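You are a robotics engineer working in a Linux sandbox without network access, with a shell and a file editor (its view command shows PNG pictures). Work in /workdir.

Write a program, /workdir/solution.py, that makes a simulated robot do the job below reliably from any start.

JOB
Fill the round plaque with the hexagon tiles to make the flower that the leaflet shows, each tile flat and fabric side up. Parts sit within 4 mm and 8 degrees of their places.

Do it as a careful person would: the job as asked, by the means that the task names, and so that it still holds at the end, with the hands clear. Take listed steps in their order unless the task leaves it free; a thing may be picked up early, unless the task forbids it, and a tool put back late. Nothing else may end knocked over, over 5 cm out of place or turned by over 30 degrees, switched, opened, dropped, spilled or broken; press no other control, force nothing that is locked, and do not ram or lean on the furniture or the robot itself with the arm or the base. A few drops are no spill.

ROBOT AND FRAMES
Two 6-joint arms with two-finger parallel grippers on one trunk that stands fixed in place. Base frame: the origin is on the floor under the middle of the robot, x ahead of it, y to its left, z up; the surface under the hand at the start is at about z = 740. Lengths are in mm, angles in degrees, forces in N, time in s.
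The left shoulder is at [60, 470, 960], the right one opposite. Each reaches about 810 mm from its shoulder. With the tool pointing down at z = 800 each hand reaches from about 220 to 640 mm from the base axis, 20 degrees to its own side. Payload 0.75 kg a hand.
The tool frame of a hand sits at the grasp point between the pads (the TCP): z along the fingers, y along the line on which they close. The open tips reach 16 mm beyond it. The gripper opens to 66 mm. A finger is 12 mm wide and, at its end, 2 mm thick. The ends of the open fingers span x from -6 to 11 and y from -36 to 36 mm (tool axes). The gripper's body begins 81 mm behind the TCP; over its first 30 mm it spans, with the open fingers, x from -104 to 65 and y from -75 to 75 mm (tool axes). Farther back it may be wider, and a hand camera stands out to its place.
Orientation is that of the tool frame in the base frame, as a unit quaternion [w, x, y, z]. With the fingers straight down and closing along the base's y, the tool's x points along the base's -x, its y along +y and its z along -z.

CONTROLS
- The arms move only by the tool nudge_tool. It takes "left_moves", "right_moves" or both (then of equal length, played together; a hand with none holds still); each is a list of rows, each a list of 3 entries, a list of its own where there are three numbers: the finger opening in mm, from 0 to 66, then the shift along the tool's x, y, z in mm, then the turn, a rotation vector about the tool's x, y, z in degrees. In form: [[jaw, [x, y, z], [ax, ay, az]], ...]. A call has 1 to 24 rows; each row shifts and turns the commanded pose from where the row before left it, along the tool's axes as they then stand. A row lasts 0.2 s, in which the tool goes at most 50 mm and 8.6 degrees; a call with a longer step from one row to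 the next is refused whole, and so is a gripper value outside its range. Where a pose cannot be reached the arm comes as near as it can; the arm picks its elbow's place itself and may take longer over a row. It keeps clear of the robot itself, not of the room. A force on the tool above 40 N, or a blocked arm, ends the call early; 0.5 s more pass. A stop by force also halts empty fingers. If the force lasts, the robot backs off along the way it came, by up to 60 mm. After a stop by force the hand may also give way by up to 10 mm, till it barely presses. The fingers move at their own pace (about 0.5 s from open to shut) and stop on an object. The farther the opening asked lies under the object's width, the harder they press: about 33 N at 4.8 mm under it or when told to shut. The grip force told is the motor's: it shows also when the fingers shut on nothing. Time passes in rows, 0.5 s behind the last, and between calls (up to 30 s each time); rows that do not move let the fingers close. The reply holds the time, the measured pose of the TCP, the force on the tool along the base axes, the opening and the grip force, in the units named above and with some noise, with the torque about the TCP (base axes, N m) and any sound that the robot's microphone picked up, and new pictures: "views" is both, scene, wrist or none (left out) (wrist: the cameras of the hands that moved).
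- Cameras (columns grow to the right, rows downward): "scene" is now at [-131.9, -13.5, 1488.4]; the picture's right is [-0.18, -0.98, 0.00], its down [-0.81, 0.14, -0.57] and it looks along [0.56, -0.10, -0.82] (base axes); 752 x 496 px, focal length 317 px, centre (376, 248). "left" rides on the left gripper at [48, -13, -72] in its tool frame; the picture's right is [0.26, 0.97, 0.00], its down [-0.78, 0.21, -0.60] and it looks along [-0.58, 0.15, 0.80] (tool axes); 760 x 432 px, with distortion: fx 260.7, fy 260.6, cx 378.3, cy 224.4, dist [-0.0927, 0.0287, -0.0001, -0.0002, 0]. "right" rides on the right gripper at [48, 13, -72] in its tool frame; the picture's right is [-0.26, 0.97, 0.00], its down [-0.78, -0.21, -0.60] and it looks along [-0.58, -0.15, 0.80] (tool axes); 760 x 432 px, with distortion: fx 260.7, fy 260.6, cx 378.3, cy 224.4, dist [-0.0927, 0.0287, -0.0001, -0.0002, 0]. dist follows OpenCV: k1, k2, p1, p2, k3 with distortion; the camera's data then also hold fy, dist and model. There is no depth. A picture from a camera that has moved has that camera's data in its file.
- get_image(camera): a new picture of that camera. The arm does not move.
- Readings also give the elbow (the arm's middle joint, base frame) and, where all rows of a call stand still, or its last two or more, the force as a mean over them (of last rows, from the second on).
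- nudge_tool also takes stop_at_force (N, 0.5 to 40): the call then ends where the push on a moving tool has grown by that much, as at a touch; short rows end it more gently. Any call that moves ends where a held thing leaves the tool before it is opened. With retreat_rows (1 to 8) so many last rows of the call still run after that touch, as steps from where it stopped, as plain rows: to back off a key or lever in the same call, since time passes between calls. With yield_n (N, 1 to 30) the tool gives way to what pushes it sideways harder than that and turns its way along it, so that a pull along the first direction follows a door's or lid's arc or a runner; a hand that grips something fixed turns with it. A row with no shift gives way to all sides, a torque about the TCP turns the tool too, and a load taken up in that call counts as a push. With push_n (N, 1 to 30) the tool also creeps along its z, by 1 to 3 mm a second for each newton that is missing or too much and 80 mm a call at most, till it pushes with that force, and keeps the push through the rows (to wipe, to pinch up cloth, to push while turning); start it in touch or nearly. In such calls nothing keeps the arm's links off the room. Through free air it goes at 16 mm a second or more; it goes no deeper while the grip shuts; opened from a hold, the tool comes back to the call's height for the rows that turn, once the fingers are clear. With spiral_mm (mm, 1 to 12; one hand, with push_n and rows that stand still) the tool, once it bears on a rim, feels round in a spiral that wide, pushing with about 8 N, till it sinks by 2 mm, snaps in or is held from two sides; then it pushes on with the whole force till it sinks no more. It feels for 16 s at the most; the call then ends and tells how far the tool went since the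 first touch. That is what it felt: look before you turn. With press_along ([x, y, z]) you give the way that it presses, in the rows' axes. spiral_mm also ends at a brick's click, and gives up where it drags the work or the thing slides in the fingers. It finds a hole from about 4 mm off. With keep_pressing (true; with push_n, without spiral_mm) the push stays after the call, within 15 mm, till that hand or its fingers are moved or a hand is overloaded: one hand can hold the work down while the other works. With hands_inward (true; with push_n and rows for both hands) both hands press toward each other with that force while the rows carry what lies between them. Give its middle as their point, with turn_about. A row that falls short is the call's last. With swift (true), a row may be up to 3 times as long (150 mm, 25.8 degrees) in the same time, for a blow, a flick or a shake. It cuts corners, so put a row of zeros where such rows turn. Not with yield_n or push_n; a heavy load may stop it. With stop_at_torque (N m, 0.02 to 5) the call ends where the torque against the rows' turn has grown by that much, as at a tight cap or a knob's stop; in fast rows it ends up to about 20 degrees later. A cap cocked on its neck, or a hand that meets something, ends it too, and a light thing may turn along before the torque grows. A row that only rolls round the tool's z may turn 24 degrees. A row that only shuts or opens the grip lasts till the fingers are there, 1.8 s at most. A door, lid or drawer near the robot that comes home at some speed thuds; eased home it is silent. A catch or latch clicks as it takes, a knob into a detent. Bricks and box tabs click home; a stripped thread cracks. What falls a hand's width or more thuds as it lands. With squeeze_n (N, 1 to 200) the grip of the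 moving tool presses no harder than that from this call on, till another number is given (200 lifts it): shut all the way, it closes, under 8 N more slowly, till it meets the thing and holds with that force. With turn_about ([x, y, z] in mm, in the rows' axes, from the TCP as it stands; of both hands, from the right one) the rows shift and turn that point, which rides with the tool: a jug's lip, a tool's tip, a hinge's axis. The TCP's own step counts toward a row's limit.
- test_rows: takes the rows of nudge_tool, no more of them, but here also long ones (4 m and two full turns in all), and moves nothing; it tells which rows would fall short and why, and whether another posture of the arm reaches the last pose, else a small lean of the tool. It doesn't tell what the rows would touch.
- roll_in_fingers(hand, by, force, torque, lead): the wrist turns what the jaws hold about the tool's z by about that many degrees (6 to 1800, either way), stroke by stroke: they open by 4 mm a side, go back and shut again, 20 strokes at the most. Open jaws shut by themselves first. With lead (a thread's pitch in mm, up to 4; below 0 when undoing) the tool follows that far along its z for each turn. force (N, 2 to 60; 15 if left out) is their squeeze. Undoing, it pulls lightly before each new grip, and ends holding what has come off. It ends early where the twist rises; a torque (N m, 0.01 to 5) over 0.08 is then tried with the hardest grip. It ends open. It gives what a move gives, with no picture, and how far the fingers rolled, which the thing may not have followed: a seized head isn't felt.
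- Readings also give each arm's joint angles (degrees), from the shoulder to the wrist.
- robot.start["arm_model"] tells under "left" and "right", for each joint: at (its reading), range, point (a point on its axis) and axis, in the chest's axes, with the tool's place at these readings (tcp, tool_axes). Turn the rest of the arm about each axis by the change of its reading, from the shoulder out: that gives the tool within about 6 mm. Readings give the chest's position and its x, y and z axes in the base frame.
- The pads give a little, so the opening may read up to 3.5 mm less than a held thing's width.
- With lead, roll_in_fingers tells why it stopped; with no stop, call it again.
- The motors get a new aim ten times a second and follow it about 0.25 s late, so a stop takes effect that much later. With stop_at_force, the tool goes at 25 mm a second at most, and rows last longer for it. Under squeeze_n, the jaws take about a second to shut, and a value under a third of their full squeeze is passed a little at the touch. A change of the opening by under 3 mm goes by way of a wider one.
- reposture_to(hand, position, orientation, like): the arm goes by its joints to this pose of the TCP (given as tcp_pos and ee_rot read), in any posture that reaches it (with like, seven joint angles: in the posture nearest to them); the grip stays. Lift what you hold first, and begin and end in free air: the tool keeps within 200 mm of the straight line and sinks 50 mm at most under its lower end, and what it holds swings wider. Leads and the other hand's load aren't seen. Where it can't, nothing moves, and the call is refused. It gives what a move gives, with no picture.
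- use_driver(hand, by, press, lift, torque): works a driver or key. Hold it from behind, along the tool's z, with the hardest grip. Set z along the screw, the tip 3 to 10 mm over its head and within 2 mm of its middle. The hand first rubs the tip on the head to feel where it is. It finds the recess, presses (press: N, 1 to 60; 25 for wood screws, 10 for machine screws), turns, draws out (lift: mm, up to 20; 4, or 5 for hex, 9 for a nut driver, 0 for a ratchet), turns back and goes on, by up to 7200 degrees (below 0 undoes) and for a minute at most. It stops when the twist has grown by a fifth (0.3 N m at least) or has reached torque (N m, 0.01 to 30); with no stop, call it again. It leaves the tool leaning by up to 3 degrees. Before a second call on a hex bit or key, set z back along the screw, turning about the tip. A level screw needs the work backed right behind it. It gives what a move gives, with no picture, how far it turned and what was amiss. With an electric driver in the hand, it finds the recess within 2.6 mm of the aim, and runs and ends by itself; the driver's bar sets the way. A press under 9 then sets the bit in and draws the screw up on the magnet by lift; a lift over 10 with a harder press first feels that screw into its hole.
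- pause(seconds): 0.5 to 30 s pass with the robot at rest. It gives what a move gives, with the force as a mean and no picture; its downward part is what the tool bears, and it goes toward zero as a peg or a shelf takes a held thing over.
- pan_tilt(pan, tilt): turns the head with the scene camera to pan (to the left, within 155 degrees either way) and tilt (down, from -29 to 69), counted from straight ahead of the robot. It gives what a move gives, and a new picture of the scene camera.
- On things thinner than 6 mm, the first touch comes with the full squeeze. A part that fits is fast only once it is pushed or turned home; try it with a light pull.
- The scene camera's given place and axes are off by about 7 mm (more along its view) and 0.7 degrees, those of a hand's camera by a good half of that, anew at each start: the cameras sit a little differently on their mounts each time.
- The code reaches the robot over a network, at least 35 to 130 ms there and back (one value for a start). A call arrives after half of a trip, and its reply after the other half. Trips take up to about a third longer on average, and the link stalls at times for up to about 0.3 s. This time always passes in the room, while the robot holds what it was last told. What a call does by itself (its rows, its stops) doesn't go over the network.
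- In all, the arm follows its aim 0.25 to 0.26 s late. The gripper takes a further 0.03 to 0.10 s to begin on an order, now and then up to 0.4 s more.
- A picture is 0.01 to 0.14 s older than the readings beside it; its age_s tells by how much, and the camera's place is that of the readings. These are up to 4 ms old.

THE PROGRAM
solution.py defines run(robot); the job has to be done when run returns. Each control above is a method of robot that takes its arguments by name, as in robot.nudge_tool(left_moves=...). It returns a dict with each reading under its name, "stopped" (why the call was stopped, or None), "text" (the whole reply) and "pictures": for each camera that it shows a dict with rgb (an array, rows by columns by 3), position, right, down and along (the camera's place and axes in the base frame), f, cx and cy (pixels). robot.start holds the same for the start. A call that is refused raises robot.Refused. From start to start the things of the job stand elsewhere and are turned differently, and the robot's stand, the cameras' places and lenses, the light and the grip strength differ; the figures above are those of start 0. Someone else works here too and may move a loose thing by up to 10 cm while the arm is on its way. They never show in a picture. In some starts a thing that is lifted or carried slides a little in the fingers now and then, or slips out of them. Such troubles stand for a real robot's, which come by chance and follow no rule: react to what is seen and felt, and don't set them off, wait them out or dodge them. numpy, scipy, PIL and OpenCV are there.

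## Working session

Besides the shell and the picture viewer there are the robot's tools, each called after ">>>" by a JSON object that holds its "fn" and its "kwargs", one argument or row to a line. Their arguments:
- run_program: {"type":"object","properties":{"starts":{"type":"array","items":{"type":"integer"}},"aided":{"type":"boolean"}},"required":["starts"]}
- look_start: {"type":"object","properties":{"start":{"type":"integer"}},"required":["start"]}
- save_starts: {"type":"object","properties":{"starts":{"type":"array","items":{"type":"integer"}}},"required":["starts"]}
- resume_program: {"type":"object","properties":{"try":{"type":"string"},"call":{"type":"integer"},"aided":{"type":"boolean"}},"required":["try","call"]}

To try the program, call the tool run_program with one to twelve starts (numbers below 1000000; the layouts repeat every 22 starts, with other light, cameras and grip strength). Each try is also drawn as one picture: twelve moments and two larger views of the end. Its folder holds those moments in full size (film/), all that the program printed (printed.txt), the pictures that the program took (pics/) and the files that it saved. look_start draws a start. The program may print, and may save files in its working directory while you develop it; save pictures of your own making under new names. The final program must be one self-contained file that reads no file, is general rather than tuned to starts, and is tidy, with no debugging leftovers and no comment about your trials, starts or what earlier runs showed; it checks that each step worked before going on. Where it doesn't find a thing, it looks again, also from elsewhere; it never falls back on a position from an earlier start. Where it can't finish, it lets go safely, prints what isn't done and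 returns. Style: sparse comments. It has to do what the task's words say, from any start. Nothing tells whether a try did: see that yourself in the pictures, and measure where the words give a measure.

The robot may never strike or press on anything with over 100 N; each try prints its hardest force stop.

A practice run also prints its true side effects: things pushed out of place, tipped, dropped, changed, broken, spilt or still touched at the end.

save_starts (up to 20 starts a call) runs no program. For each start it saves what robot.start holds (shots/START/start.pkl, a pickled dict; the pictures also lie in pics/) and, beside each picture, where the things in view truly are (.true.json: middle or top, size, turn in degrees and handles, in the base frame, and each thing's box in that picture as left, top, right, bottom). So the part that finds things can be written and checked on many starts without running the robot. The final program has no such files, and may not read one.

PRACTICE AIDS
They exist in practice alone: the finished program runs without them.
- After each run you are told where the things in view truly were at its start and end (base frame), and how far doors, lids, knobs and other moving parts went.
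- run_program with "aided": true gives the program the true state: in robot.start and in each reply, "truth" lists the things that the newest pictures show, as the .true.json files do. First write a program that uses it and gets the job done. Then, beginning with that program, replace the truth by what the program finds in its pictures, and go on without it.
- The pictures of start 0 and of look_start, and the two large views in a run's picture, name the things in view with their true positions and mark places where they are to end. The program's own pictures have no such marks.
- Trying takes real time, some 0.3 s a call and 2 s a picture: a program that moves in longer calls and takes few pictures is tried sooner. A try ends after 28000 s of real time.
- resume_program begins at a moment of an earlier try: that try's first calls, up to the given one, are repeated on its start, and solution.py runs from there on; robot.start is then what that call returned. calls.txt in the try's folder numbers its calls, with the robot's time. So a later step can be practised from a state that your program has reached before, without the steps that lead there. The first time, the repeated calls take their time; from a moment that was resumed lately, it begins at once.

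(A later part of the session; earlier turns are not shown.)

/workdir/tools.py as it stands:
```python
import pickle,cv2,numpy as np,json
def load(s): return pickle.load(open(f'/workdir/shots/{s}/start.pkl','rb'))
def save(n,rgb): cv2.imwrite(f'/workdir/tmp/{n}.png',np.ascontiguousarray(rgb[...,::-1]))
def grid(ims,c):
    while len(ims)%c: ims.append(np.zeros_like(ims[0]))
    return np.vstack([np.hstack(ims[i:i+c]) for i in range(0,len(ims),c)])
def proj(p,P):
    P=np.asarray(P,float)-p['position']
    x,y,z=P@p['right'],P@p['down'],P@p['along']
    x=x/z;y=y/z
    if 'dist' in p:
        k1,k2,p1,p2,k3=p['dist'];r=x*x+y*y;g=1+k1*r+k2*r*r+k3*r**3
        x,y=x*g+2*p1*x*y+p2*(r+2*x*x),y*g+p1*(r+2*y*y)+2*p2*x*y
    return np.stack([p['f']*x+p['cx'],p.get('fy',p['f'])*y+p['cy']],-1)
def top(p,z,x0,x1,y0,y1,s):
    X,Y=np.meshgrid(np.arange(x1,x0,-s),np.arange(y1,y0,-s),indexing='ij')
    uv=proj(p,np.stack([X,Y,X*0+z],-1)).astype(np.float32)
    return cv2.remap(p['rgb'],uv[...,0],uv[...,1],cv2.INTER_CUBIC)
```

>>> {"fn": "run_program", "kwargs": {
  "starts": [0],
  "aided": true
}}

```text
start 0: the program ran to its end; ended at 63 s after 60 calls; force stops 0; side effects: none; picture: runs/003_start0/film.png
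truly, at the start (base frame, mm): hexagon tile middle [531.0, 323.0, 760.0], turned -34.0 degrees; hexagon tile middle [725.0, -437.0, 760.0], turned -144.0 degrees; hexagon tile middle [699.0, 327.0, 760.0], turned -169.0 degrees; hexagon tile middle [762.0, -327.0, 749.0], turned -54.0 degrees; hexagon tile middle [705.0, -229.0, 760.0], turned 77.0 degrees; hexagon tile middle [480.0, -430.0, 760.0], turned 83.0 degrees; hexagon tile middle [689.0, 220.0, 760.0], turned 25.0 degrees; hexagon tile middle [448.0, 309.0, 760.0], turned -41.0 degrees; hexagon tile middle [604.0, 326.0, 760.0], turned 178.0 degrees; hexagon tile middle [372.0, -240.0, 749.0], turned -149.0 degrees; hexagon tile middle [613.0, -325.0, 760.0], turned -50.0 degrees; hexagon tile middle [351.0, 141.0, 749.0], turned 62.0 degrees; hexagon tile middle [357.0, 49.0, 749.0], turned 137.0 degrees; hexagon tile middle [364.0, 338.0, 749.0], turned 65.0 degrees; hexagon tile middle [357.0, 224.0, 749.0], turned -142.0 degrees; hexagon tile middle [654.0, -497.0, 755.0], turned 2.0 degrees
truly, at the end (base frame, mm): hexagon tile middle [531.0, 323.0, 760.0], turned -34.0 degrees; hexagon tile middle [725.0, -437.0, 760.0], turned -144.0 degrees; hexagon tile middle [699.0, 327.0, 760.0], turned -169.0 degrees; hexagon tile middle [762.0, -327.0, 749.0], turned -54.0 degrees; hexagon tile middle [705.0, -229.0, 760.0], turned 77.0 degrees; hexagon tile middle [480.0, -430.0, 760.0], turned 83.0 degrees; hexagon tile middle [689.0, 220.0, 760.0], turned 25.0 degrees; hexagon tile middle [448.0, 309.0, 760.0], turned -41.0 degrees; hexagon tile middle [604.0, 326.0, 760.0], turned 178.0 degrees; hexagon tile middle [372.0, -240.0, 749.0], turned -149.0 degrees; hexagon tile middle [613.0, -325.0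, 760.0], turned -50.0 degrees; hexagon tile middle [351.0, 141.0, 749.0], turned 62.0 degrees; hexagon tile middle [357.0, 49.0, 749.0], turned 137.0 degrees; hexagon tile middle [364.0, 338.0, 749.0], turned 65.0 degrees; hexagon tile middle [357.0, 224.0, 749.0], turned -142.0 degrees; hexagon tile middle [654.0, -497.0, 755.0], turned 2.0 degrees
0, 769.0]}, {'name': 'hexagon tile', 'centre': [689.0, 220.0, 760.0], 'size': [44.0, 51.0, 18.0], 'yaw': 25.0, 'tilt': 0, 'foot_top_z': [751.0, 769.0]}, {'name': 'hexagon tile', 'centre': [448.0, 309.0, 760.0], 'size': [44.0, 51.0, 18.0], 'yaw': -41.0, 'tilt': 0, 'foot_top_z': [751.0, 769.0]}, {'name': 'hexagon tile', 'centre': [604.0, 326.0, 760.0], 'size': [44.0, 51.0, 18.0], 'yaw': 178.0, 'tilt': 0, 'foot_top_z': [751.0, 769.0]}, {'name': 'hexagon tile', 'centre': [372.0, -240.0, 749.0], 'size': [44.0, 51.0, 18.0], 'yaw': -149.0, 'tilt': 0, 'foot_top_z': [740.0, 758.0]}, {'name': 'hexagon tile', 'centre': [613.0, -325.0, 760.0], 'size': [44.0, 51.0, 18.0], 'yaw': -50.0, 'tilt': 0, 'foot_top_z': [751.0, 769.0]}, {'name': 'hexagon tile', 'centre': [351.0, 141.0, 749.0], 'size': [44.0, 51.0, 18.0], 'yaw': 62.0, 'tilt': 0, 'foot_top_z': [740.0, 758.0]}, {'name': 'hexagon tile', 'centre': [357.0, 49.0, 749.0], 'size': [44.0, 51.0, 18.0], 'yaw': 137.0, 'tilt': 0, 'foot_top_z': [740.0, 758.0]}, {'name': 'hexagon tile', 'centre': [364.0, 338.0, 749.0], 'size': [44.0, 51.0, 18.0], 'yaw': 65.0, 'tilt': 0, 'foot_top_z': [740.0, 758.0]}, {'name': 'hexagon tile', 'centre': [357.0, 224.0, 749.0], 'size': [44.0, 51.0, 18.0], 'yaw': -142.0, 'tilt': 0, 'foot_top_z': [740.0, 758.0]}, {'name': 'hexagon tile', 'centre': [644.0, -424.0, 760.0], 'size': [44.0, 51.0, 18.0], 'yaw': 10.0, 'tilt': 0, 'foot_top_z': [751.0, 769.0]}, {'name': 'hexagon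 tile', 'centre': [533.0, 141.0, 760.0], 'size': [44.0, 51.0, 18.0], 'yaw': -65.0, 'tilt': 0, 'foot_top_z': [751.0, 769.0]}, {'name': 'hexagon tile', 'centre': [532.0, -289.0, 760.0], 'size': [44.0, 51.0, 18.0], 'yaw': 150.0, 'tilt': 0, 'foot_top_z': [751.0, 769.0]}, {'name': 'round plaque', 'centre': [542.0, -50.0, 763.0], 'size': [256.0, 256.0, 24.0], 'yaw': -90.0, 'tilt': 0, 'foot_top_z': [751.0, 775.0]}]
56  58.0 cmd [ 450. -200.  980.] err [ -6.   -1.6 -17.3] [ 0.7  -1.72  0.78] q [ 27.4   7.6 106.   27.7  41.2 130.9] F [0.4, 0.1, -3.1] 66.2 0.0 None
every row is in reach
58  59.5 cmd [ 600. -100. 1000.] err [-101.3  -66.3  -16.6] [ 33.75 -43.7  -12.52] q [ 32.3   9.7 111.6  80.4   6.4  87. ] F [0.0, -1.1, 0.9] 66.2 0.0 None
59  60.9 cmd [ 650. -150.  900.] err [-135.3  -99.2   -4.9] [ 30.57 -43.81 -17.62] q [ 21.2  16.1 116.6  88.4  11.9  71.3] F [-0.6, 0.1, 1.6] 66.2 0.1 None
60  63.1 cmd [ 450. -200.  980.] err [ -1.8 -97.9 116.3] [ 15.07 -44.23 -32.18] q [ 25.    3.8  79.6  -2.3  82.8 160.2] F [-4.2, -2.3, -2.8] 66.2 0.0 None
```

```bash
cd /workdir; ls runs/003_start0 runs/003_start0/pics; cut -c1-260 runs/003_start0/printed.txt; head -5 runs/003_start0/calls.txt | cut -c1-300
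```

```text
runs/003_start0:
calls.txt
film
film.png
log.pkl
pics
printed.txt
solution.py

runs/003_start0/pics:
000_left.json
000_left.png
000_right.json
000_right.png
000_scene.json
000_scene.png
002_scene.json
002_scene.png
010_right.json
010_right.png
010_scene.json
010_scene.png
011_right.json
011_right.png
011_scene.json
011_scene.png
012_right.json
012_right.png
012_scene.json
012_scene.png
013_right.json
013_right.png
014_right.json
014_right.png
015_right.json
015_right.png
016_right.json
016_right.png
059_right.json
059_right.png
060_right.json
060_right.png
061_right.json
061_right.png
063_right.json
063_right.png
066_right.json
066_right.png
066_scene.json
066_scene.png
067_right.json
067_right.png
067_scene.json
067_scene.png
1  2.8 cmd [ 300.  600. 1050.] err [-0.5 -0.8 -4.5] [ 1.03 -0.12  0.01] q [-28.3 -15.8 109.6   0.   87.  -28.4] F [-2.6, -1.3, -1.8] 66.1 0.1 None
time_s: 4.0
left_tcp_pos: [300.3, 599.5, 1046.0]
left_ee_rot: [-0.005, 0.001, 1.0, -0.004]
left_wrist_force: [-2.2, -1.6, -2.3]
left_moment: [0.08, -0.02, 0.04]
left_gripper_width: 66.1
left_gripper_force: 0.0
left_joint angles: [-28.3, -15.7, 0.0, 109.4, 0.0, 87.0, -28.5]
left_elbow: [39.1, 458.8, 1265.1]
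right_tcp_pos: [325.4, -717.4, 1055.6]
right_ee_rot: [-0.01, 0.002, 1.0, 0.011]
right_wrist_force: [0.7, -0.9, -0.4]
right_moment: [0.02, 0.06, 0.0]
right_gripper_width: 66.0
right_gripper_force: 0.1
right_joint angles: [-43.1, 1.7, 0.0, 88.8, 0.1, 91.1, -42.9]
right_elbow: [111.2, -517.2, 1258.9]
chest position: [0.1, 0.1, 960.3]
chest axes: [[1.0, 0.0, 0.0], [0.0, 1.0, 0.0], [0.0, 0.0, 1.0]]
head pan, tilt: [0.0, 48.0]
3  4.8 cmd [ 325.2 -717.6 1055.6] err [0.2 0.2 0. ] [-0.11 -0.11 -0.  ] q [-43.1   1.7  88.8   0.1  91.1 -42.9] F [0.6, 0.0, -0.2] 66.0 0.1 None
4  5.5 cmd [ 325.2 -717.6 1055.6] err [0.2 0.2 0. ] [-0.11 -0.11 -0.  ] q [-43.1   1.7  88.8   0.1  91.  -42.9] F [-0.7, -1.0, 0.3] 66.0 0.2 None
5  8.1 cmd [ 380. -350. 1000.] err [-3.9 -3.2 -4.6] [ 1.15  0.23 -0.22] q [ 20.   -1.9 104.8   0.5  78.5  19.9] F [-4.0, -0.6, -0.9] 66.0 0.0 None
6 repost 10.3 cmd [ 400. -220. 1000.] err [ -0.1  -1.4 -11. ] [ 0.8  -1.56 -0.22] q [ 27.9  -2.9 113.7  26.2  43.3 132.3] F [4.0, 2.0, 0.1] 66.0 0.0 None
time_s: 10.3
left_tcp_pos: [300.8, 599.8, 1046.8]
left_ee_rot: [-0.004, 0.001, 1.0, -0.003]
left_wrist_force: [-1.1, -1.0, -1.8]
left_moment: [0.02, 0.02, -0.03]
left_gripper_width: 66.1
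left_gripper_force: 0.0
left_joint angles: [-28.4, -15.7, 0.0, 109.2, 0.1, 87.1, -28.5]
left_elbow: [39.1, 458.8, 1265.1]
right_tcp_pos: [399.9, -221.4, 989.0]
right_ee_rot: [-0.149, 0.827, 0.482, 0.246]
right_wrist_force: [4.0, 2.0, 0.1]
right_moment: [-0.08, 0.08, 0.08]
right_gripper_width: 66.0
right_gripper_force: 0.0
right_joint angles: [27.9, -2.9, 0.0, 113.7, 26.2, 43.3, 132.3]
right_elbow: [96.4, -450.2, 1262.5]
chest position: [0.1, 0.1, 960.3]
chest axes: [[1.0, 0.0, 0.0], [0.0, 1.0, 0.0], [0.0, 0.0, 1.0]]
head pan, tilt: [0.0, 48.0]
7  11.1 cmd [ 400. -220. 1000.] err [ -0.1  -1.4 -11. ] [ 0.68 -1.64 -0.2 ] q [ 27.9  -2.9 113.8  26.2  43.3 132.3] F [4.6, 2.5, 0.8] 66.0 0.0 None
8  11.9 cmd [ 400. -220. 1000.] err [ -0.2  -1.4 -11. ] [ 0.68 -1.64 -0.2 ] q [ 27.9  -2.9 113.8  26.2  43.3 132.3] F [4.5, 1.7, 0.4] 66.0 0.1 None
9  13.5 cmd [520. -90. 950.] err [ -3.1  -3.1 -10. ] [ 0.47 -1.19  0.58] q [ 34.8  30.2  76.   20.4  44.6 144.2] F [-5.9, -3.4, -0.4] 66.0 0.1 None
time_s: 13.5
left_tcp_pos: [301.0, 599.9, 1047.0]
left_ee_rot: [-0.003, 0.001, 1.0, -0.003]
left_wrist_force: [-1.9, -0.8, -0.5]
left_moment: [0.04, -0.03, 0.02]
left_gripper_width: 66.1
left_gripper_force: 0.1
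left_joint angles: [-28.4, -15.7, 0.0, 109.2, 0.1, 87.1, -28.5]
left_elbow: [39.1, 458.8, 1265.1]
right_tcp_pos: [516.9, -93.1, 940.0]
right_ee_rot: [-0.15, 0.83, 0.475, 0.249]
right_wrist_force: [-5.9, -3.4, -0.4]
right_moment: [0.1, -0.11, -0.03]
right_gripper_width: 66.0
right_gripper_force: 0.1
right_joint angles: [34.8, 30.2, 0.0, 76.0, 20.4, 44.6, 144.2]
right_elbow: [224.2, -356.0, 1189.6]
right joints allow a turn about the tool's z of: [30.0, -320.0]
chest position: [0.1, 0.1, 960.3]
chest axes: [[1.0, 0.0, 0.0], [0.0, 1.0, 0.0], [0.0, 0.0, 1.0]]
head pan, tilt: [0.0, 48.0]
[{'name': 'hexagon tile', 'centre': [531.0, 323.0, 760.0], 'size': [44.0, 51.0, 18.0], 'yaw': -34.0, 'tilt': 0, 'foot_top_z': [751.0, 769.0]}, {'name': 'hexagon tile', 'centre': [725.0, -437.0, 760.0], 'size': [44.0, 51.0, 18.0], 'yaw': -144.0, 'tilt': 0, 'foo
10  14.5 cmd [540. -70. 880.] err [-4.6 -6.2 -9.1] [ 0.6  -1.67  0.58] q [ 35.2  40.1  72.1  22.2  39.4 141.8] F [-4.2, -3.0, 0.3] 66.0 0.1 None
[{'name': 'hexagon tile', 'centre': [531.0, 323.0, 760.0], 'size': [44.0, 51.0, 18.0], 'yaw': -34.0, 'tilt': 0, 'foot_top_z': [751.0, 769.0]}, {'name': 'hexagon tile', 'centre': [699.0, 327.0, 760.0], 'size': [44.0, 51.0, 18.0], 'yaw': -169.0, 'tilt': 0, 'foot
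11  15.5 cmd [540. -70. 830.] err [-1.2 -2.6 -3.7] [ 0.35 -0.89  0.38] q [ 35.3  44.7  73.   25.9  33.4 137.4] F [0.6, -0.1, 1.3] 66.0 0.1 None
[{'name': 'hexagon tile', 'centre': [531.0, 323.0, 760.0], 'size': [44.0, 51.0, 18.0], 'yaw': -34.0, 'tilt': 0, 'foot_top_z': [751.0, 769.0]}, {'name': 'hexagon tile', 'centre': [699.0, 327.0, 760.0], 'size': [44.0, 51.0, 18.0], 'yaw': -169.0, 'tilt': 0, 'foot
12  17.1 cmd [540. -70. 830.] err [-1.8 -2.3 -6.3] [ 0.14 -0.76  0.32] q [ 35.4  44.9  73.3  25.9  32.8 137.4] F [0.8, 0.9, 0.7] 43.8 0.0 None
13  18.7 cmd [540. -70. 830.] err [-1.9 -2.4 -6.6] [ 0.11 -0.74  0.41] q [ 35.4  44.9  73.3  25.9  32.8 137.4] F [-2.4, -0.9, 2.1] 20.1 0.1 None
14  20.3 cmd [540. -70. 830.] err [-2.2 -2.4 -7. ] [ 0.15 -0.86  0.48] q [ 35.4  44.9  73.3  25.9  32.9 137.5] F [-3.0, -1.9, 1.1] 0.0 25.8 None
15  22.1 cmd [540. -70. 830.] err [-2.4 -2.3 -7.3] [ 0.16 -1.    0.32] q [ 35.4  44.9  73.3  25.8  32.9 137.5] F [-2.3, -0.4, 0.7] 66.2 0.0 None
(1, 0, 0)
16  22.9 cmd [542. -70. 830.] err [-5.2 -2.6 -8.9] [ 0.35 -1.17  0.44] q [ 35.4  45.1  73.3  25.8  33.  137.5] F [-5.6, -3.6, 1.1] 66.2 0.1 None
17  23.6 cmd [544. -70. 830.] err [ -6.5  -1.6 -10.1] [ 0.35 -1.17  0.44] q [ 35.4  45.4  72.9  25.8  33.2 137.5] F [-6.5, -4.2, 0.2] 66.2 0.1 None
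18  24.4 cmd [546. -70. 830.] err [ -5.6  -1.9 -10.3] [ 0.35 -1.17  0.44] q [ 35.2  45.8  72.   25.7  33.7 137.5] F [-6.4, -4.1, 1.1] 66.2 0.0 None
19  25.2 cmd [548. -70. 830.] err [ -5.8  -2.1 -10. ] [ 0.58 -1.32  0.41] q [ 35.1  46.1  71.5  25.6  34.  137.6] F [-6.3, -3.5, 0.7] 66.2 0.1 None
20  26.0 cmd [550. -70. 830.] err [ -5.9  -1.8 -10.1] [ 0.43 -1.28  0.36] q [ 35.   46.5  70.8  25.5  34.3 137.6] F [-6.8, -5.1, 0.6] 66.2 0.1 None
21  26.8 cmd [552. -70. 830.] err [ -5.   -1.7 -10.1] [ 0.35 -1.17  0.44] q [ 34.8  46.9  70.   25.4  34.7 137.7] F [-6.1, -5.1, 0.5] 66.2 0.1 None
(-1, 0, 0)
22  27.5 cmd [550. -70. 830.] err [ -2.9  -1.7 -10.1] [ 0.54 -1.19  0.34] q [ 34.8  46.9  69.9  25.4  34.7 137.7] F [-2.5, -1.1, 0.8] 66.2 0.0 None
23  28.3 cmd [548. -70. 830.] err [ -1.6  -2.  -11.2] [ 0.4  -1.26  0.46] q [ 34.8  46.9  70.1  25.4  34.6 137.7] F [2.5, 2.1, 0.0] 66.2 0.2 None
24  29.2 cmd [546. -70. 830.] err [ -1.7  -3.9 -16. ] [ 0.4  -1.53  0.52] q [ 34.9  46.9  71.   25.5  33.9 137.5] F [4.7, 2.2, 0.2] 66.2 0.1 None
25  30.0 cmd [544. -70. 830.] err [ -2.8  -4.7 -20.3] [ 0.42 -1.89  0.69] q [ 35.   46.9  71.8  25.7  33.5 137.4] F [5.3, 4.6, -1.1] 66.2 0.1 None
26  30.8 cmd [542. -70. 830.] err [ -3.1  -4.6 -22.8] [ 0.54 -2.12  0.68] q [ 35.2  46.9  72.3  25.8  33.1 137.4] F [6.0, 4.3, -2.3] 66.2 0.2 None
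27  31.5 cmd [540. -70. 830.] err [ -4.2  -3.6 -25.1] [ 0.68 -2.33  0.62] q [ 35.4  46.9  72.8  25.8  32.9 137.4] F [7.9, 4.3, -3.2] 66.2 0.1 None
(0, 1, 0)
28  32.3 cmd [540. -68. 830.] err [ -5.1  -5.2 -25.5] [ 0.73 -2.32  0.47] q [ 35.5  46.9  72.9  25.8  32.8 137.4] F [5.2, 4.0, -2.5] 66.2 0.0 None
29  33.1 cmd [540. -66. 830.] err [ -6.1  -6.  -25.5] [ 0.74 -2.42  0.64] q [ 35.7  46.8  72.9  25.6  32.8 137.9] F [-1.1, -0.6, -1.9] 66.2 0.0 None
30  33.9 cmd [540. -64. 830.] err [ -6.3  -6.1 -24. ] [ 0.6  -2.22  0.7 ] q [ 35.9  46.8  72.7  25.3  32.8 138.3] F [-0.1, -0.4, -2.5] 66.2 0.0 None
31  34.6 cmd [540. -62. 830.] err [ -5.   -5.9 -21.1] [ 0.45 -1.9   0.6 ] q [ 36.   46.8  72.3  25.   32.8 138.7] F [-2.6, -1.6, -1.8] 66.2 0.0 None
32  35.4 cmd [540. -60. 830.] err [ -5.4  -5.9 -19.8] [ 0.4  -1.81  0.58] q [ 36.3  46.8  72.   24.7  32.8 139.1] F [-3.0, -1.9, -1.5] 66.2 0.0 None
33  36.2 cmd [540. -58. 830.] err [ -5.1  -6.2 -18. ] [ 0.36 -1.68  0.51] q [ 36.4  46.8  71.7  24.5  32.9 139.5] F [-4.0, -2.3, -0.3] 66.2 0.1 None
(0, -1, 0)
34  37.0 cmd [540. -60. 830.] err [ -4.6  -3.6 -16.9] [ 0.3  -1.59  0.49] q [ 36.4  46.8  71.5  24.4  33.  139.5] F [-1.8, -1.5, -1.6] 66.2 0.1 None
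35  37.8 cmd [540. -62. 830.] err [ -4.4  -1.5 -16.7] [ 0.42 -1.44  0.26] q [ 36.4  46.8  71.5  24.7  33.1 139.1] F [3.8, 3.7, -0.4] 66.2 0.0 None
36  38.5 cmd [540. -64. 830.] err [ -6.   -1.8 -19.9] [ 0.53 -1.91  0.35] q [ 36.2  46.8  72.   25.   33.  138.7] F [6.0, 4.3, -1.7] 66.2 0.0 None
37  39.3 cmd [540. -66. 830.] err [ -6.   -1.5 -21.2] [ 0.68 -1.95  0.4 ] q [ 36.1  46.8  72.3  25.2  33.  138.4] F [5.4, 4.5, -1.6] 66.2 0.0 None
38  40.1 cmd [540. -68. 830.] err [ -7.4  -1.8 -23.9] [ 0.85 -2.28  0.41] q [ 36.   46.7  72.9  25.4  32.9 138. ] F [6.5, 5.3, -2.9] 66.2 0.1 None
39  40.9 cmd [540. -70. 830.] err [ -7.5  -1.5 -24.4] [ 0.85 -2.28  0.41] q [ 35.8  46.6  73.3  25.7  32.8 137.6] F [7.3, 5.2, -3.3] 66.2 0.1 None
(0, 0, 1)
40  41.7 cmd [540. -70. 832.] err [ -7.1  -2.3 -24.3] [ 0.77 -2.17  0.49] q [ 35.7  46.3  73.4  25.7  32.8 137.5] F [6.9, 5.1, -2.5] 66.2 0.0 None
41  42.5 cmd [540. -70. 834.] err [ -6.2  -2.7 -24.4] [ 0.68 -2.05  0.56] q [ 35.6  46.1  73.4  25.7  32.8 137.5] F [5.5, 4.6, -4.2] 66.2 0.1 None
42  43.2 cmd [540. -70. 836.] err [ -6.3  -2.8 -26.3] [ 0.68 -2.05  0.56] q [ 35.6  46.1  73.5  25.7  32.8 137.5] F [4.4, 3.1, -4.3] 66.2 0.1 None
43  44.0 cmd [540. -70. 838.] err [ -7.1  -3.3 -27.8] [ 0.82 -2.26  0.5 ] q [ 35.6  46.   73.5  25.5  33.1 137.7] F [2.0, 1.6, -3.5] 66.2 0.0 None
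44  44.8 cmd [540. -70. 840.] err [ -7.   -3.3 -27.2] [ 0.73 -2.32  0.47] q [ 35.6  45.7  73.5  25.3  33.3 138. ] F [2.3, 2.3, -3.7] 66.2 0.0 None
45  45.6 cmd [540. -70. 842.] err [ -8.   -3.7 -29.5] [ 0.87 -2.63  0.58] q [ 35.6  45.7  73.4  25.1  33.7 138.2] F [0.5, 1.8, -2.8] 66.2 0.0 None
(0, 0, -1)
46  46.3 cmd [540. -70. 840.] err [ -7.9  -3.6 -27.1] [ 0.87 -2.63  0.58] q [ 35.6  45.6  73.4  25.1  33.8 138.2] F [-0.1, -0.1, -2.2] 66.2 0.1 None
47  47.1 cmd [540. -70. 838.] err [ -7.3  -3.4 -24.5] [ 0.78 -2.41  0.49] q [ 35.6  45.6  73.4  25.2  33.6 138.1] F [4.1, 2.3, -1.4] 66.2 0.0 None
48  47.9 cmd [540. -70. 836.] err [ -6.6  -2.8 -21.9] [ 0.73 -2.04  0.42] q [ 35.6  45.6  73.4  25.3  33.3 137.9] F [3.7, 1.4, -1.1] 66.2 0.1 None
49  48.7 cmd [540. -70. 834.] err [ -6.1  -2.4 -19.5] [ 0.59 -1.84  0.48] q [ 35.6  45.6  73.4  25.4  33.1 137.9] F [3.6, 2.0, -1.0] 66.2 0.1 None
50  49.5 cmd [540. -70. 832.] err [ -5.7  -2.3 -16.9] [ 0.62 -1.85  0.38] q [ 35.6  45.6  73.4  25.6  33.  137.6] F [2.8, 1.7, 0.0] 66.2 0.1 None
51  50.2 cmd [540. -70. 830.] err [ -5.   -1.7 -14.8] [ 0.45 -1.52  0.37] q [ 35.6  45.6  73.4  25.8  32.8 137.4] F [0.4, -0.6, 0.6] 66.2 0.2 None
52  52.0 cmd [ 540. -290.  900.] err [ -3.1  -2.2 -16.5] [ 0.52 -1.25  0.93] q [ 10.8  24.1  98.1  39.8  41.9 104.9] F [6.2, 1.6, -2.8] 66.2 0.1 None
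53  53.2 cmd [ 550. -290.  820.] err [-4.7  1.3 -4.3] [ 0.52 -0.57  0.11] q [10.9 33.  98.5 49.1 35.1 92.9] F [0.0, -0.1, 2.2] 66.2 0.3 None
[{'name': 'hexagon tile', 'centre': [531.0, 323.0, 760.0], 'size': [44.0, 51.0, 18.0], 'yaw': -34.0, 'tilt': 0, 'foot_top_z': [751.0, 769.0]}, {'name': 'hexagon tile', 'centre': [699.0, 327.0, 760.0], 'size': [44.0, 51.0, 18.0], 'yaw': -169.0, 'tilt': 0, 'foot
54  54.6 cmd [ 480. -430.  820.] err [ -4.2  -0.2 -12.6] [ 0.69 -0.69  1.13] q [ -9.3  24.8 116.8  55.6  40.2  67.1] F [3.9, -1.5, -3.5] 66.2 0.0 None
[{'name': 'hexagon tile', 'centre': [531.0, 323.0, 760.0], 'size': [44.0, 51.0, 18.0], 'yaw': -34.0, 'tilt': 0, 'foot_top_z': [751.0, 769.0]}, {'name': 'hexagon tile', 'centre': [699.0, 327.0, 760.0], 'size': [44.0, 51.0, 18.0], 'yaw': -169.0, 'tilt': 0, 'foot
55  56.4 cmd [ 372. -240.  810.] err [-4.7 -0.9 -8.3] [ 0.66 -0.78  0.05] q [ 27.3  16.5 135.2  93.6  18.2  58.3] F [3.5, 0.9, -1.4] 66.2 0.0 None
[{'name': 'hexagon tile', 'centre': [531.0, 323.0, 760.0], 'size': [44.0, 51.0, 18.0], 'yaw': -34.0, 'tilt': 0, 'foot_top_z': [751.0, 769.0]}, {'name': 'hexagon tile', 'centre': [699.0, 327.0, 760.0], 'size': [44.0, 51.0, 18.0], 'yaw': -169.0, 'tilt': 0, 'foot
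56  58.0 cmd [ 450. -200.  980.] err [ -6.   -1.6 -17.3] [ 0.7  -1.72  0.78] q [ 27.4   7.6 106.   27.7  41.2 130.9] F [0.4, 0.1, -3.1] 66.2 0.0 None
every row is in reach
58  59.5 cmd [ 600. -100. 1000.] err [-101.3  -66.3  -16.6] [ 33.75 -43.7  -12.52] q [ 32.3   9.7 111.6  80.4   6.4  87. ] F [0.0, -1.1, 0.9] 66.2 0.0 None
59  60.9 cmd [ 650. -150.  900.] err [-135.3  -99.2   -4.9] [ 30.57 -43.81 -17.62] q [ 21.2  16.1 116.6  88.4  11.9  71.3] F [-0.6, 0.1, 1.6] 66.2 0.1 None
60  63.1 cmd [ 450. -200.  980.] err [ -1.8 -97.9 116.3] [ 15.07 -44.23 -32.18] q [ 25.    3.8  79.6  -2.3  82.8 160.2] F [-4.2, -2.3, -2.8] 66.2 0.0 None
1 2.8 s nudge_tool
2 4.0 s pan_tilt
3 4.8 s nudge_tool
4 5.5 s nudge_tool
5 8.1 s nudge_tool
```

View /workdir/runs/003_start0/film.png

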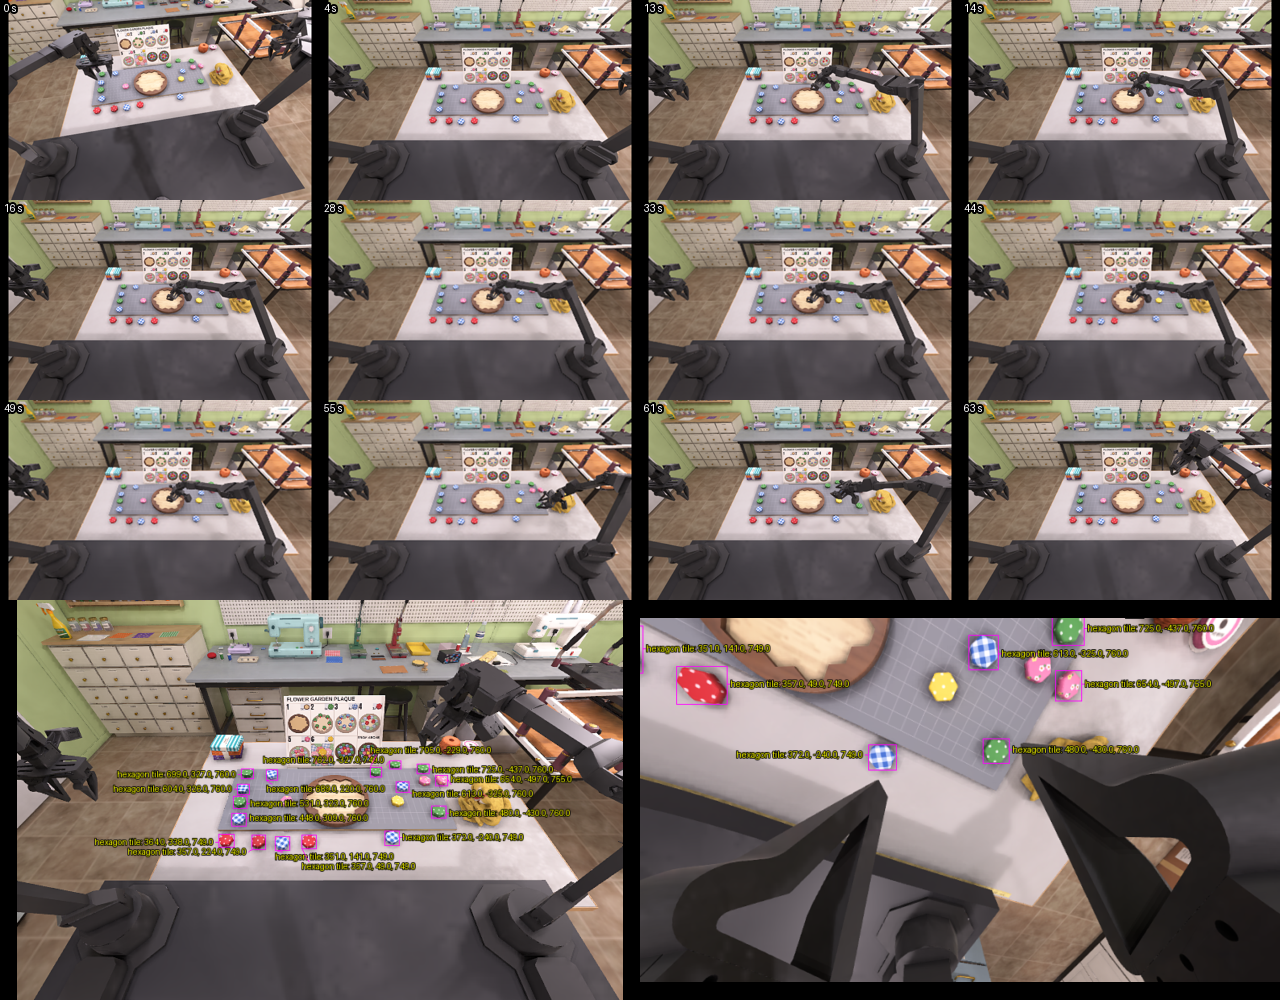

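```bash
cd /workdir; cat >> tools.py <<'E'
def runlog(n):
    import glob
    return pickle.load(open(glob.glob(f'/workdir/runs/{n:03d}_*/log.pkl')[0],'rb'))
E
python3 -c "
from tools import *
L=runlog(3)
print(L[58][2]['text'][:700]); print([k for k in L[58][2]])
for t in L[9][2]['truth']: print(t)
save('a',grid([L[i][2]['pictures']['right']['rgb'] for i in [9,10,11,12,13,14]],2))
save('b',grid([L[i][2]['pictures']['right']['rgb'] for i in [52,53,54,55,58,59]],2))
"
```

```text
time_s: 59.5
left_tcp_pos: [301.7, 600.3, 1047.2]
left_ee_rot: [-0.004, 0.0, 1.0, -0.003]
left_wrist_force: [-0.2, 0.6, -0.4]
left_moment: [0.02, 0.01, 0.06]
left_gripper_width: 66.1
left_gripper_force: 0.0
left_joint angles: [-28.4, -15.5, 0.0, 109.0, 0.1, 87.1, -28.5]
left_elbow: [39.5, 458.1, 1264.9]
right_tcp_pos: [498.7, -166.3, 983.4]
right_ee_rot: [-0.13, 0.798, 0.359, 0.466]
right_wrist_force: [0.0, -1.1, 0.9]
right_moment: [0.03, 0.02, 0.13]
right_gripper_width: 66.2
right_gripper_force: 0.0
right_joint angles: [32.3, 9.7, 0.0, 111.6, 80.4, 6.4, 87.0]
right_elbow: [152.1, -417.3, 1246.4]
right hand out of reach, approached as far as the arm can: row 4 (row 4: the arm can't take that
['stopped', 'text', 'time_s', 'left_tcp_pos', 'left_ee_rot', 'left_wrist_force', 'left_moment', 'left_gripper_width', 'left_gripper_force', 'left_joint angles', 'left_elbow', 'right_tcp_pos', 'right_ee_rot', 'right_wrist_force', 'right_moment', 'right_gripper_width', 'right_gripper_force', 'right_joint angles', 'right_elbow', 'right hand out of reach, approached as far as the arm can', "right joints allow a turn about the tool's z of", 'chest position', 'chest axes', 'head pan, tilt', 'truth', 'pictures']
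{'name': 'hexagon tile', 'centre': [531.0, 323.0, 760.0], 'size': [44.0, 51.0, 18.0], 'yaw': -34.0, 'tilt': 0, 'foot_top_z': [751.0, 769.0]}
{'name': 'hexagon tile', 'centre': [725.0, -437.0, 760.0], 'size': [44.0, 51.0, 18.0], 'yaw': -144.0, 'tilt': 0, 'foot_top_z': [751.0, 769.0]}
{'name': 'hexagon tile', 'centre': [699.0, 327.0, 760.0], 'size': [44.0, 51.0, 18.0], 'yaw': -169.0, 'tilt': 0, 'foot_top_z': [751.0, 769.0]}
{'name': 'hexagon tile', 'centre': [762.0, -327.0, 749.0], 'size': [44.0, 51.0, 18.0], 'yaw': -54.0, 'tilt': 0, 'foot_top_z': [740.0, 758.0]}
{'name': 'hexagon tile', 'centre': [705.0, -229.0, 760.0], 'size': [44.0, 51.0, 18.0], 'yaw': 77.0, 'tilt': 0, 'foot_top_z': [751.0, 769.0]}
{'name': 'hexagon tile', 'centre': [480.0, -430.0, 760.0], 'size': [44.0, 51.0, 18.0], 'yaw': 83.0, 'tilt': 0, 'foot_top_z': [751.0, 769.0]}
{'name': 'hexagon tile', 'centre': [689.0, 220.0, 760.0], 'size': [44.0, 51.0, 18.0], 'yaw': 25.0, 'tilt': 0, 'foot_top_z': [751.0, 769.0]}
{'name': 'hexagon tile', 'centre': [448.0, 309.0, 760.0], 'size': [44.0, 51.0, 18.0], 'yaw': -41.0, 'tilt': 0, 'foot_top_z': [751.0, 769.0]}
{'name': 'hexagon tile', 'centre': [604.0, 326.0, 760.0], 'size': [44.0, 51.0, 18.0], 'yaw': 178.0, 'tilt': 0, 'foot_top_z': [751.0, 769.0]}
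{'name': 'hexagon tile', 'centre': [372.0, -240.0, 749.0], 'size': [44.0, 51.0, 18.0], 'yaw': -149.0, 'tilt': 0, 'foot_top_z': [740.0, 758.0]}
{'name': 'hexagon tile', 'centre': [613.0, -325.0, 760.0], 'size': [44.0, 51.0, 18.0], 'yaw': -50.0, 'tilt': 0, 'foot_top_z': [751.0, 769.0]}
{'name': 'hexagon tile', 'centre': [351.0, 141.0, 749.0], 'size': [44.0, 51.0, 18.0], 'yaw': 62.0, 'tilt': 0, 'foot_top_z': [740.0, 758.0]}
{'name': 'hexagon tile', 'centre': [357.0, 49.0, 749.0], 'size': [44.0, 51.0, 18.0], 'yaw': 137.0, 'tilt': 0, 'foot_top_z': [740.0, 758.0]}
{'name': 'hexagon tile', 'centre': [364.0, 338.0, 749.0], 'size': [44.0, 51.0, 18.0], 'yaw': 65.0, 'tilt': 0, 'foot_top_z': [740.0, 758.0]}
{'name': 'hexagon tile', 'centre': [357.0, 224.0, 749.0], 'size': [44.0, 51.0, 18.0], 'yaw': -142.0, 'tilt': 0, 'foot_top_z': [740.0, 758.0]}
{'name': 'hexagon tile', 'centre': [654.0, -497.0, 755.0], 'size': [44.0, 51.0, 18.0], 'yaw': 2.0, 'tilt': 17, 'foot_top_z': [739.0, 771.0]}
```

View /workdir/tmp/a.png

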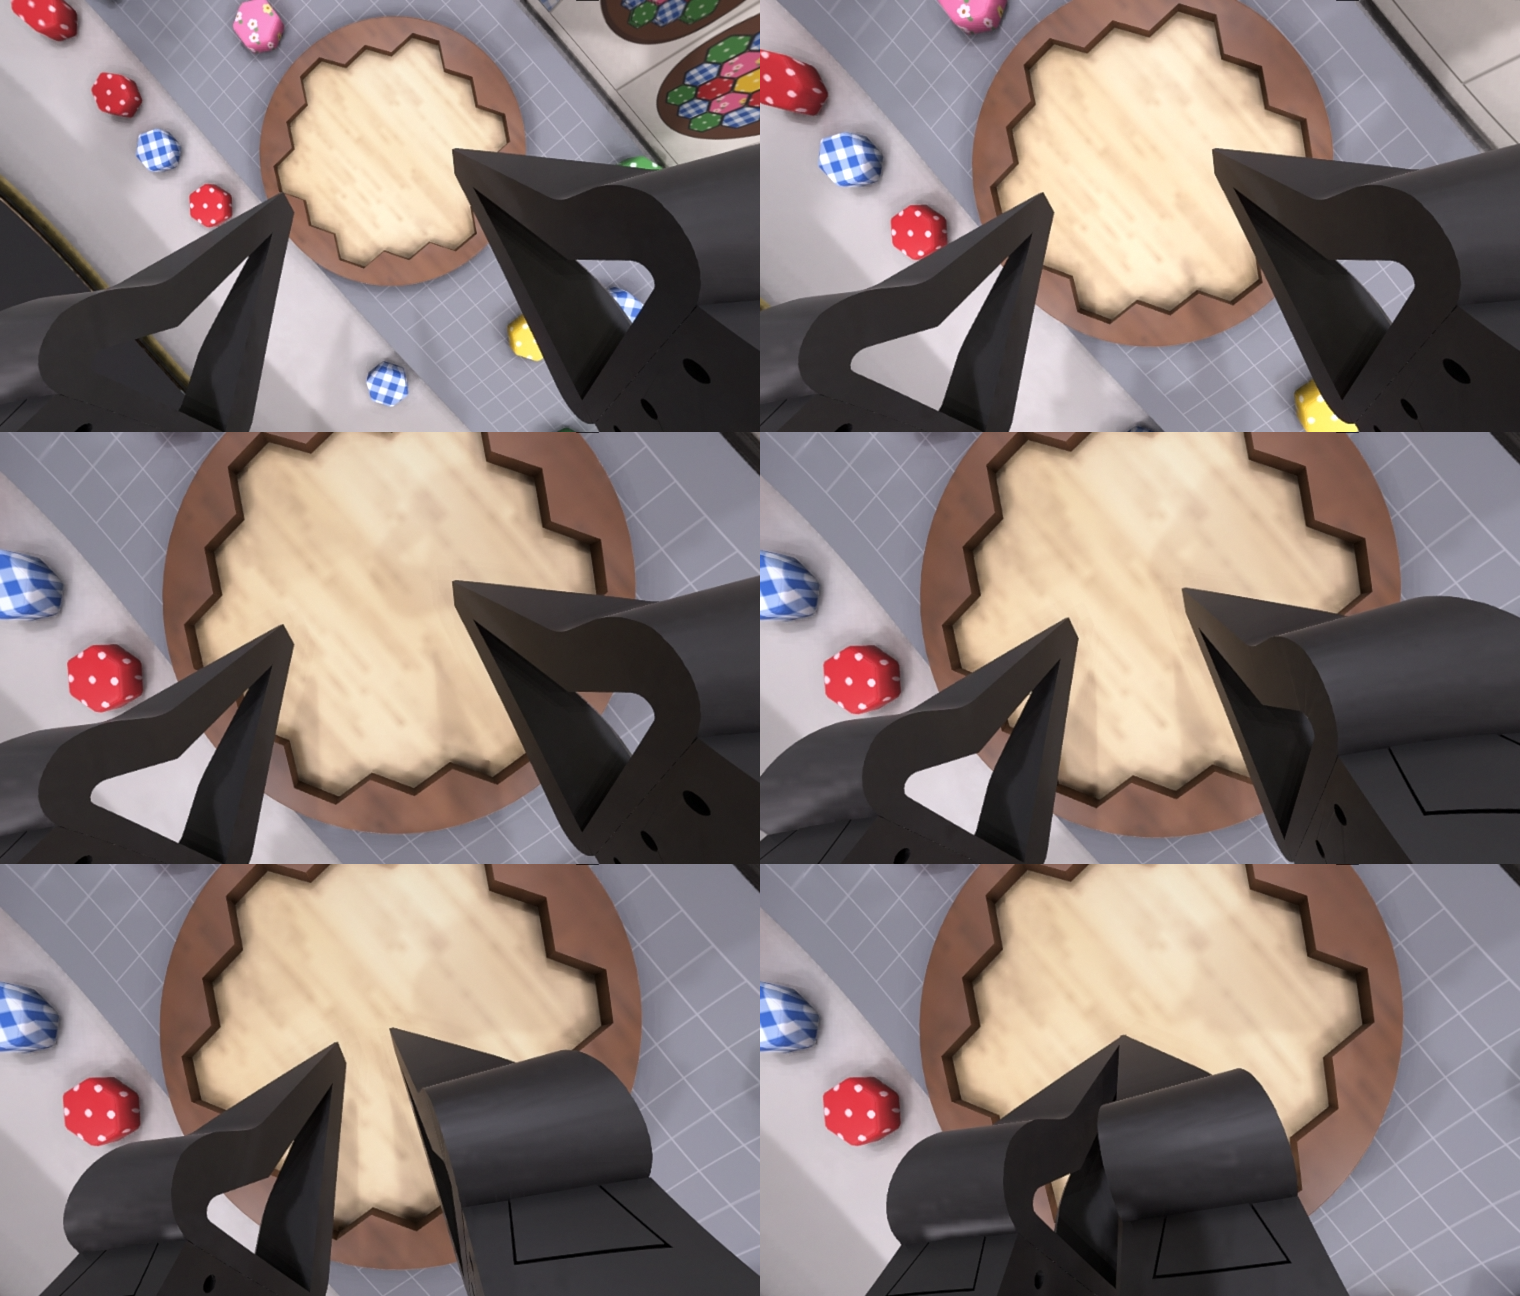

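View /workdir/tmp/b.png

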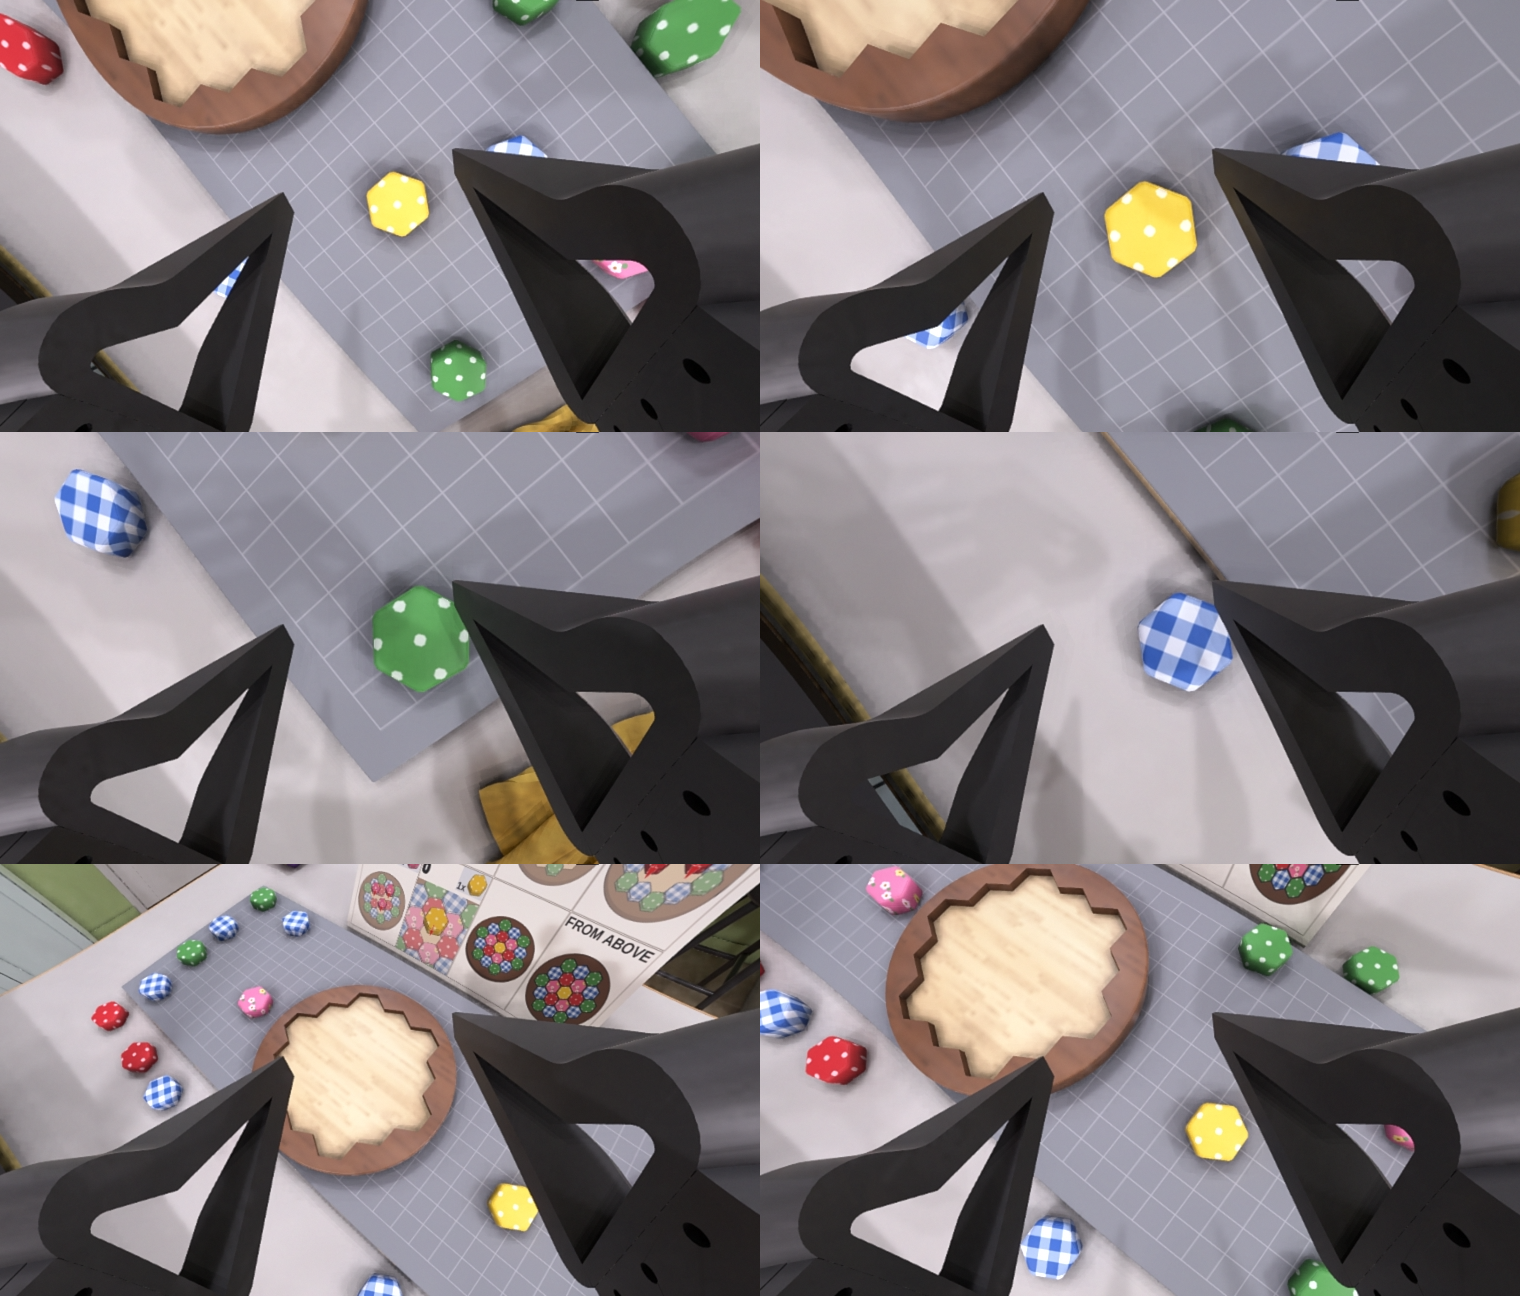

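```bash
cd /workdir; python3 -c "
from tools import *
L=runlog(3)
print(L[58][2]['right hand out of reach, approached as far as the arm can'])
def z(i,x,y,w=120,k=5): return cv2.resize(L[i][2]['pictures']['right']['rgb'][y:y+w,x:x+w],None,fx=k,fy=k,interpolation=cv2.INTER_CUBIC)
save('a',grid([z(53,330,170),z(54,360,148),z(55,368,150),z(54,40,20),z(52,630,0),z(11,45,185)],3))
save('b',grid([z(53,0,10),z(53,220,0),z(11,160,120),z(11,520,80),z(12,260,160),z(12,390,130)],3))
"
```

```text
row 4 (row 4: the arm can't take that pose from this posture; short by 5.0 mm and 2.0 degrees)
```

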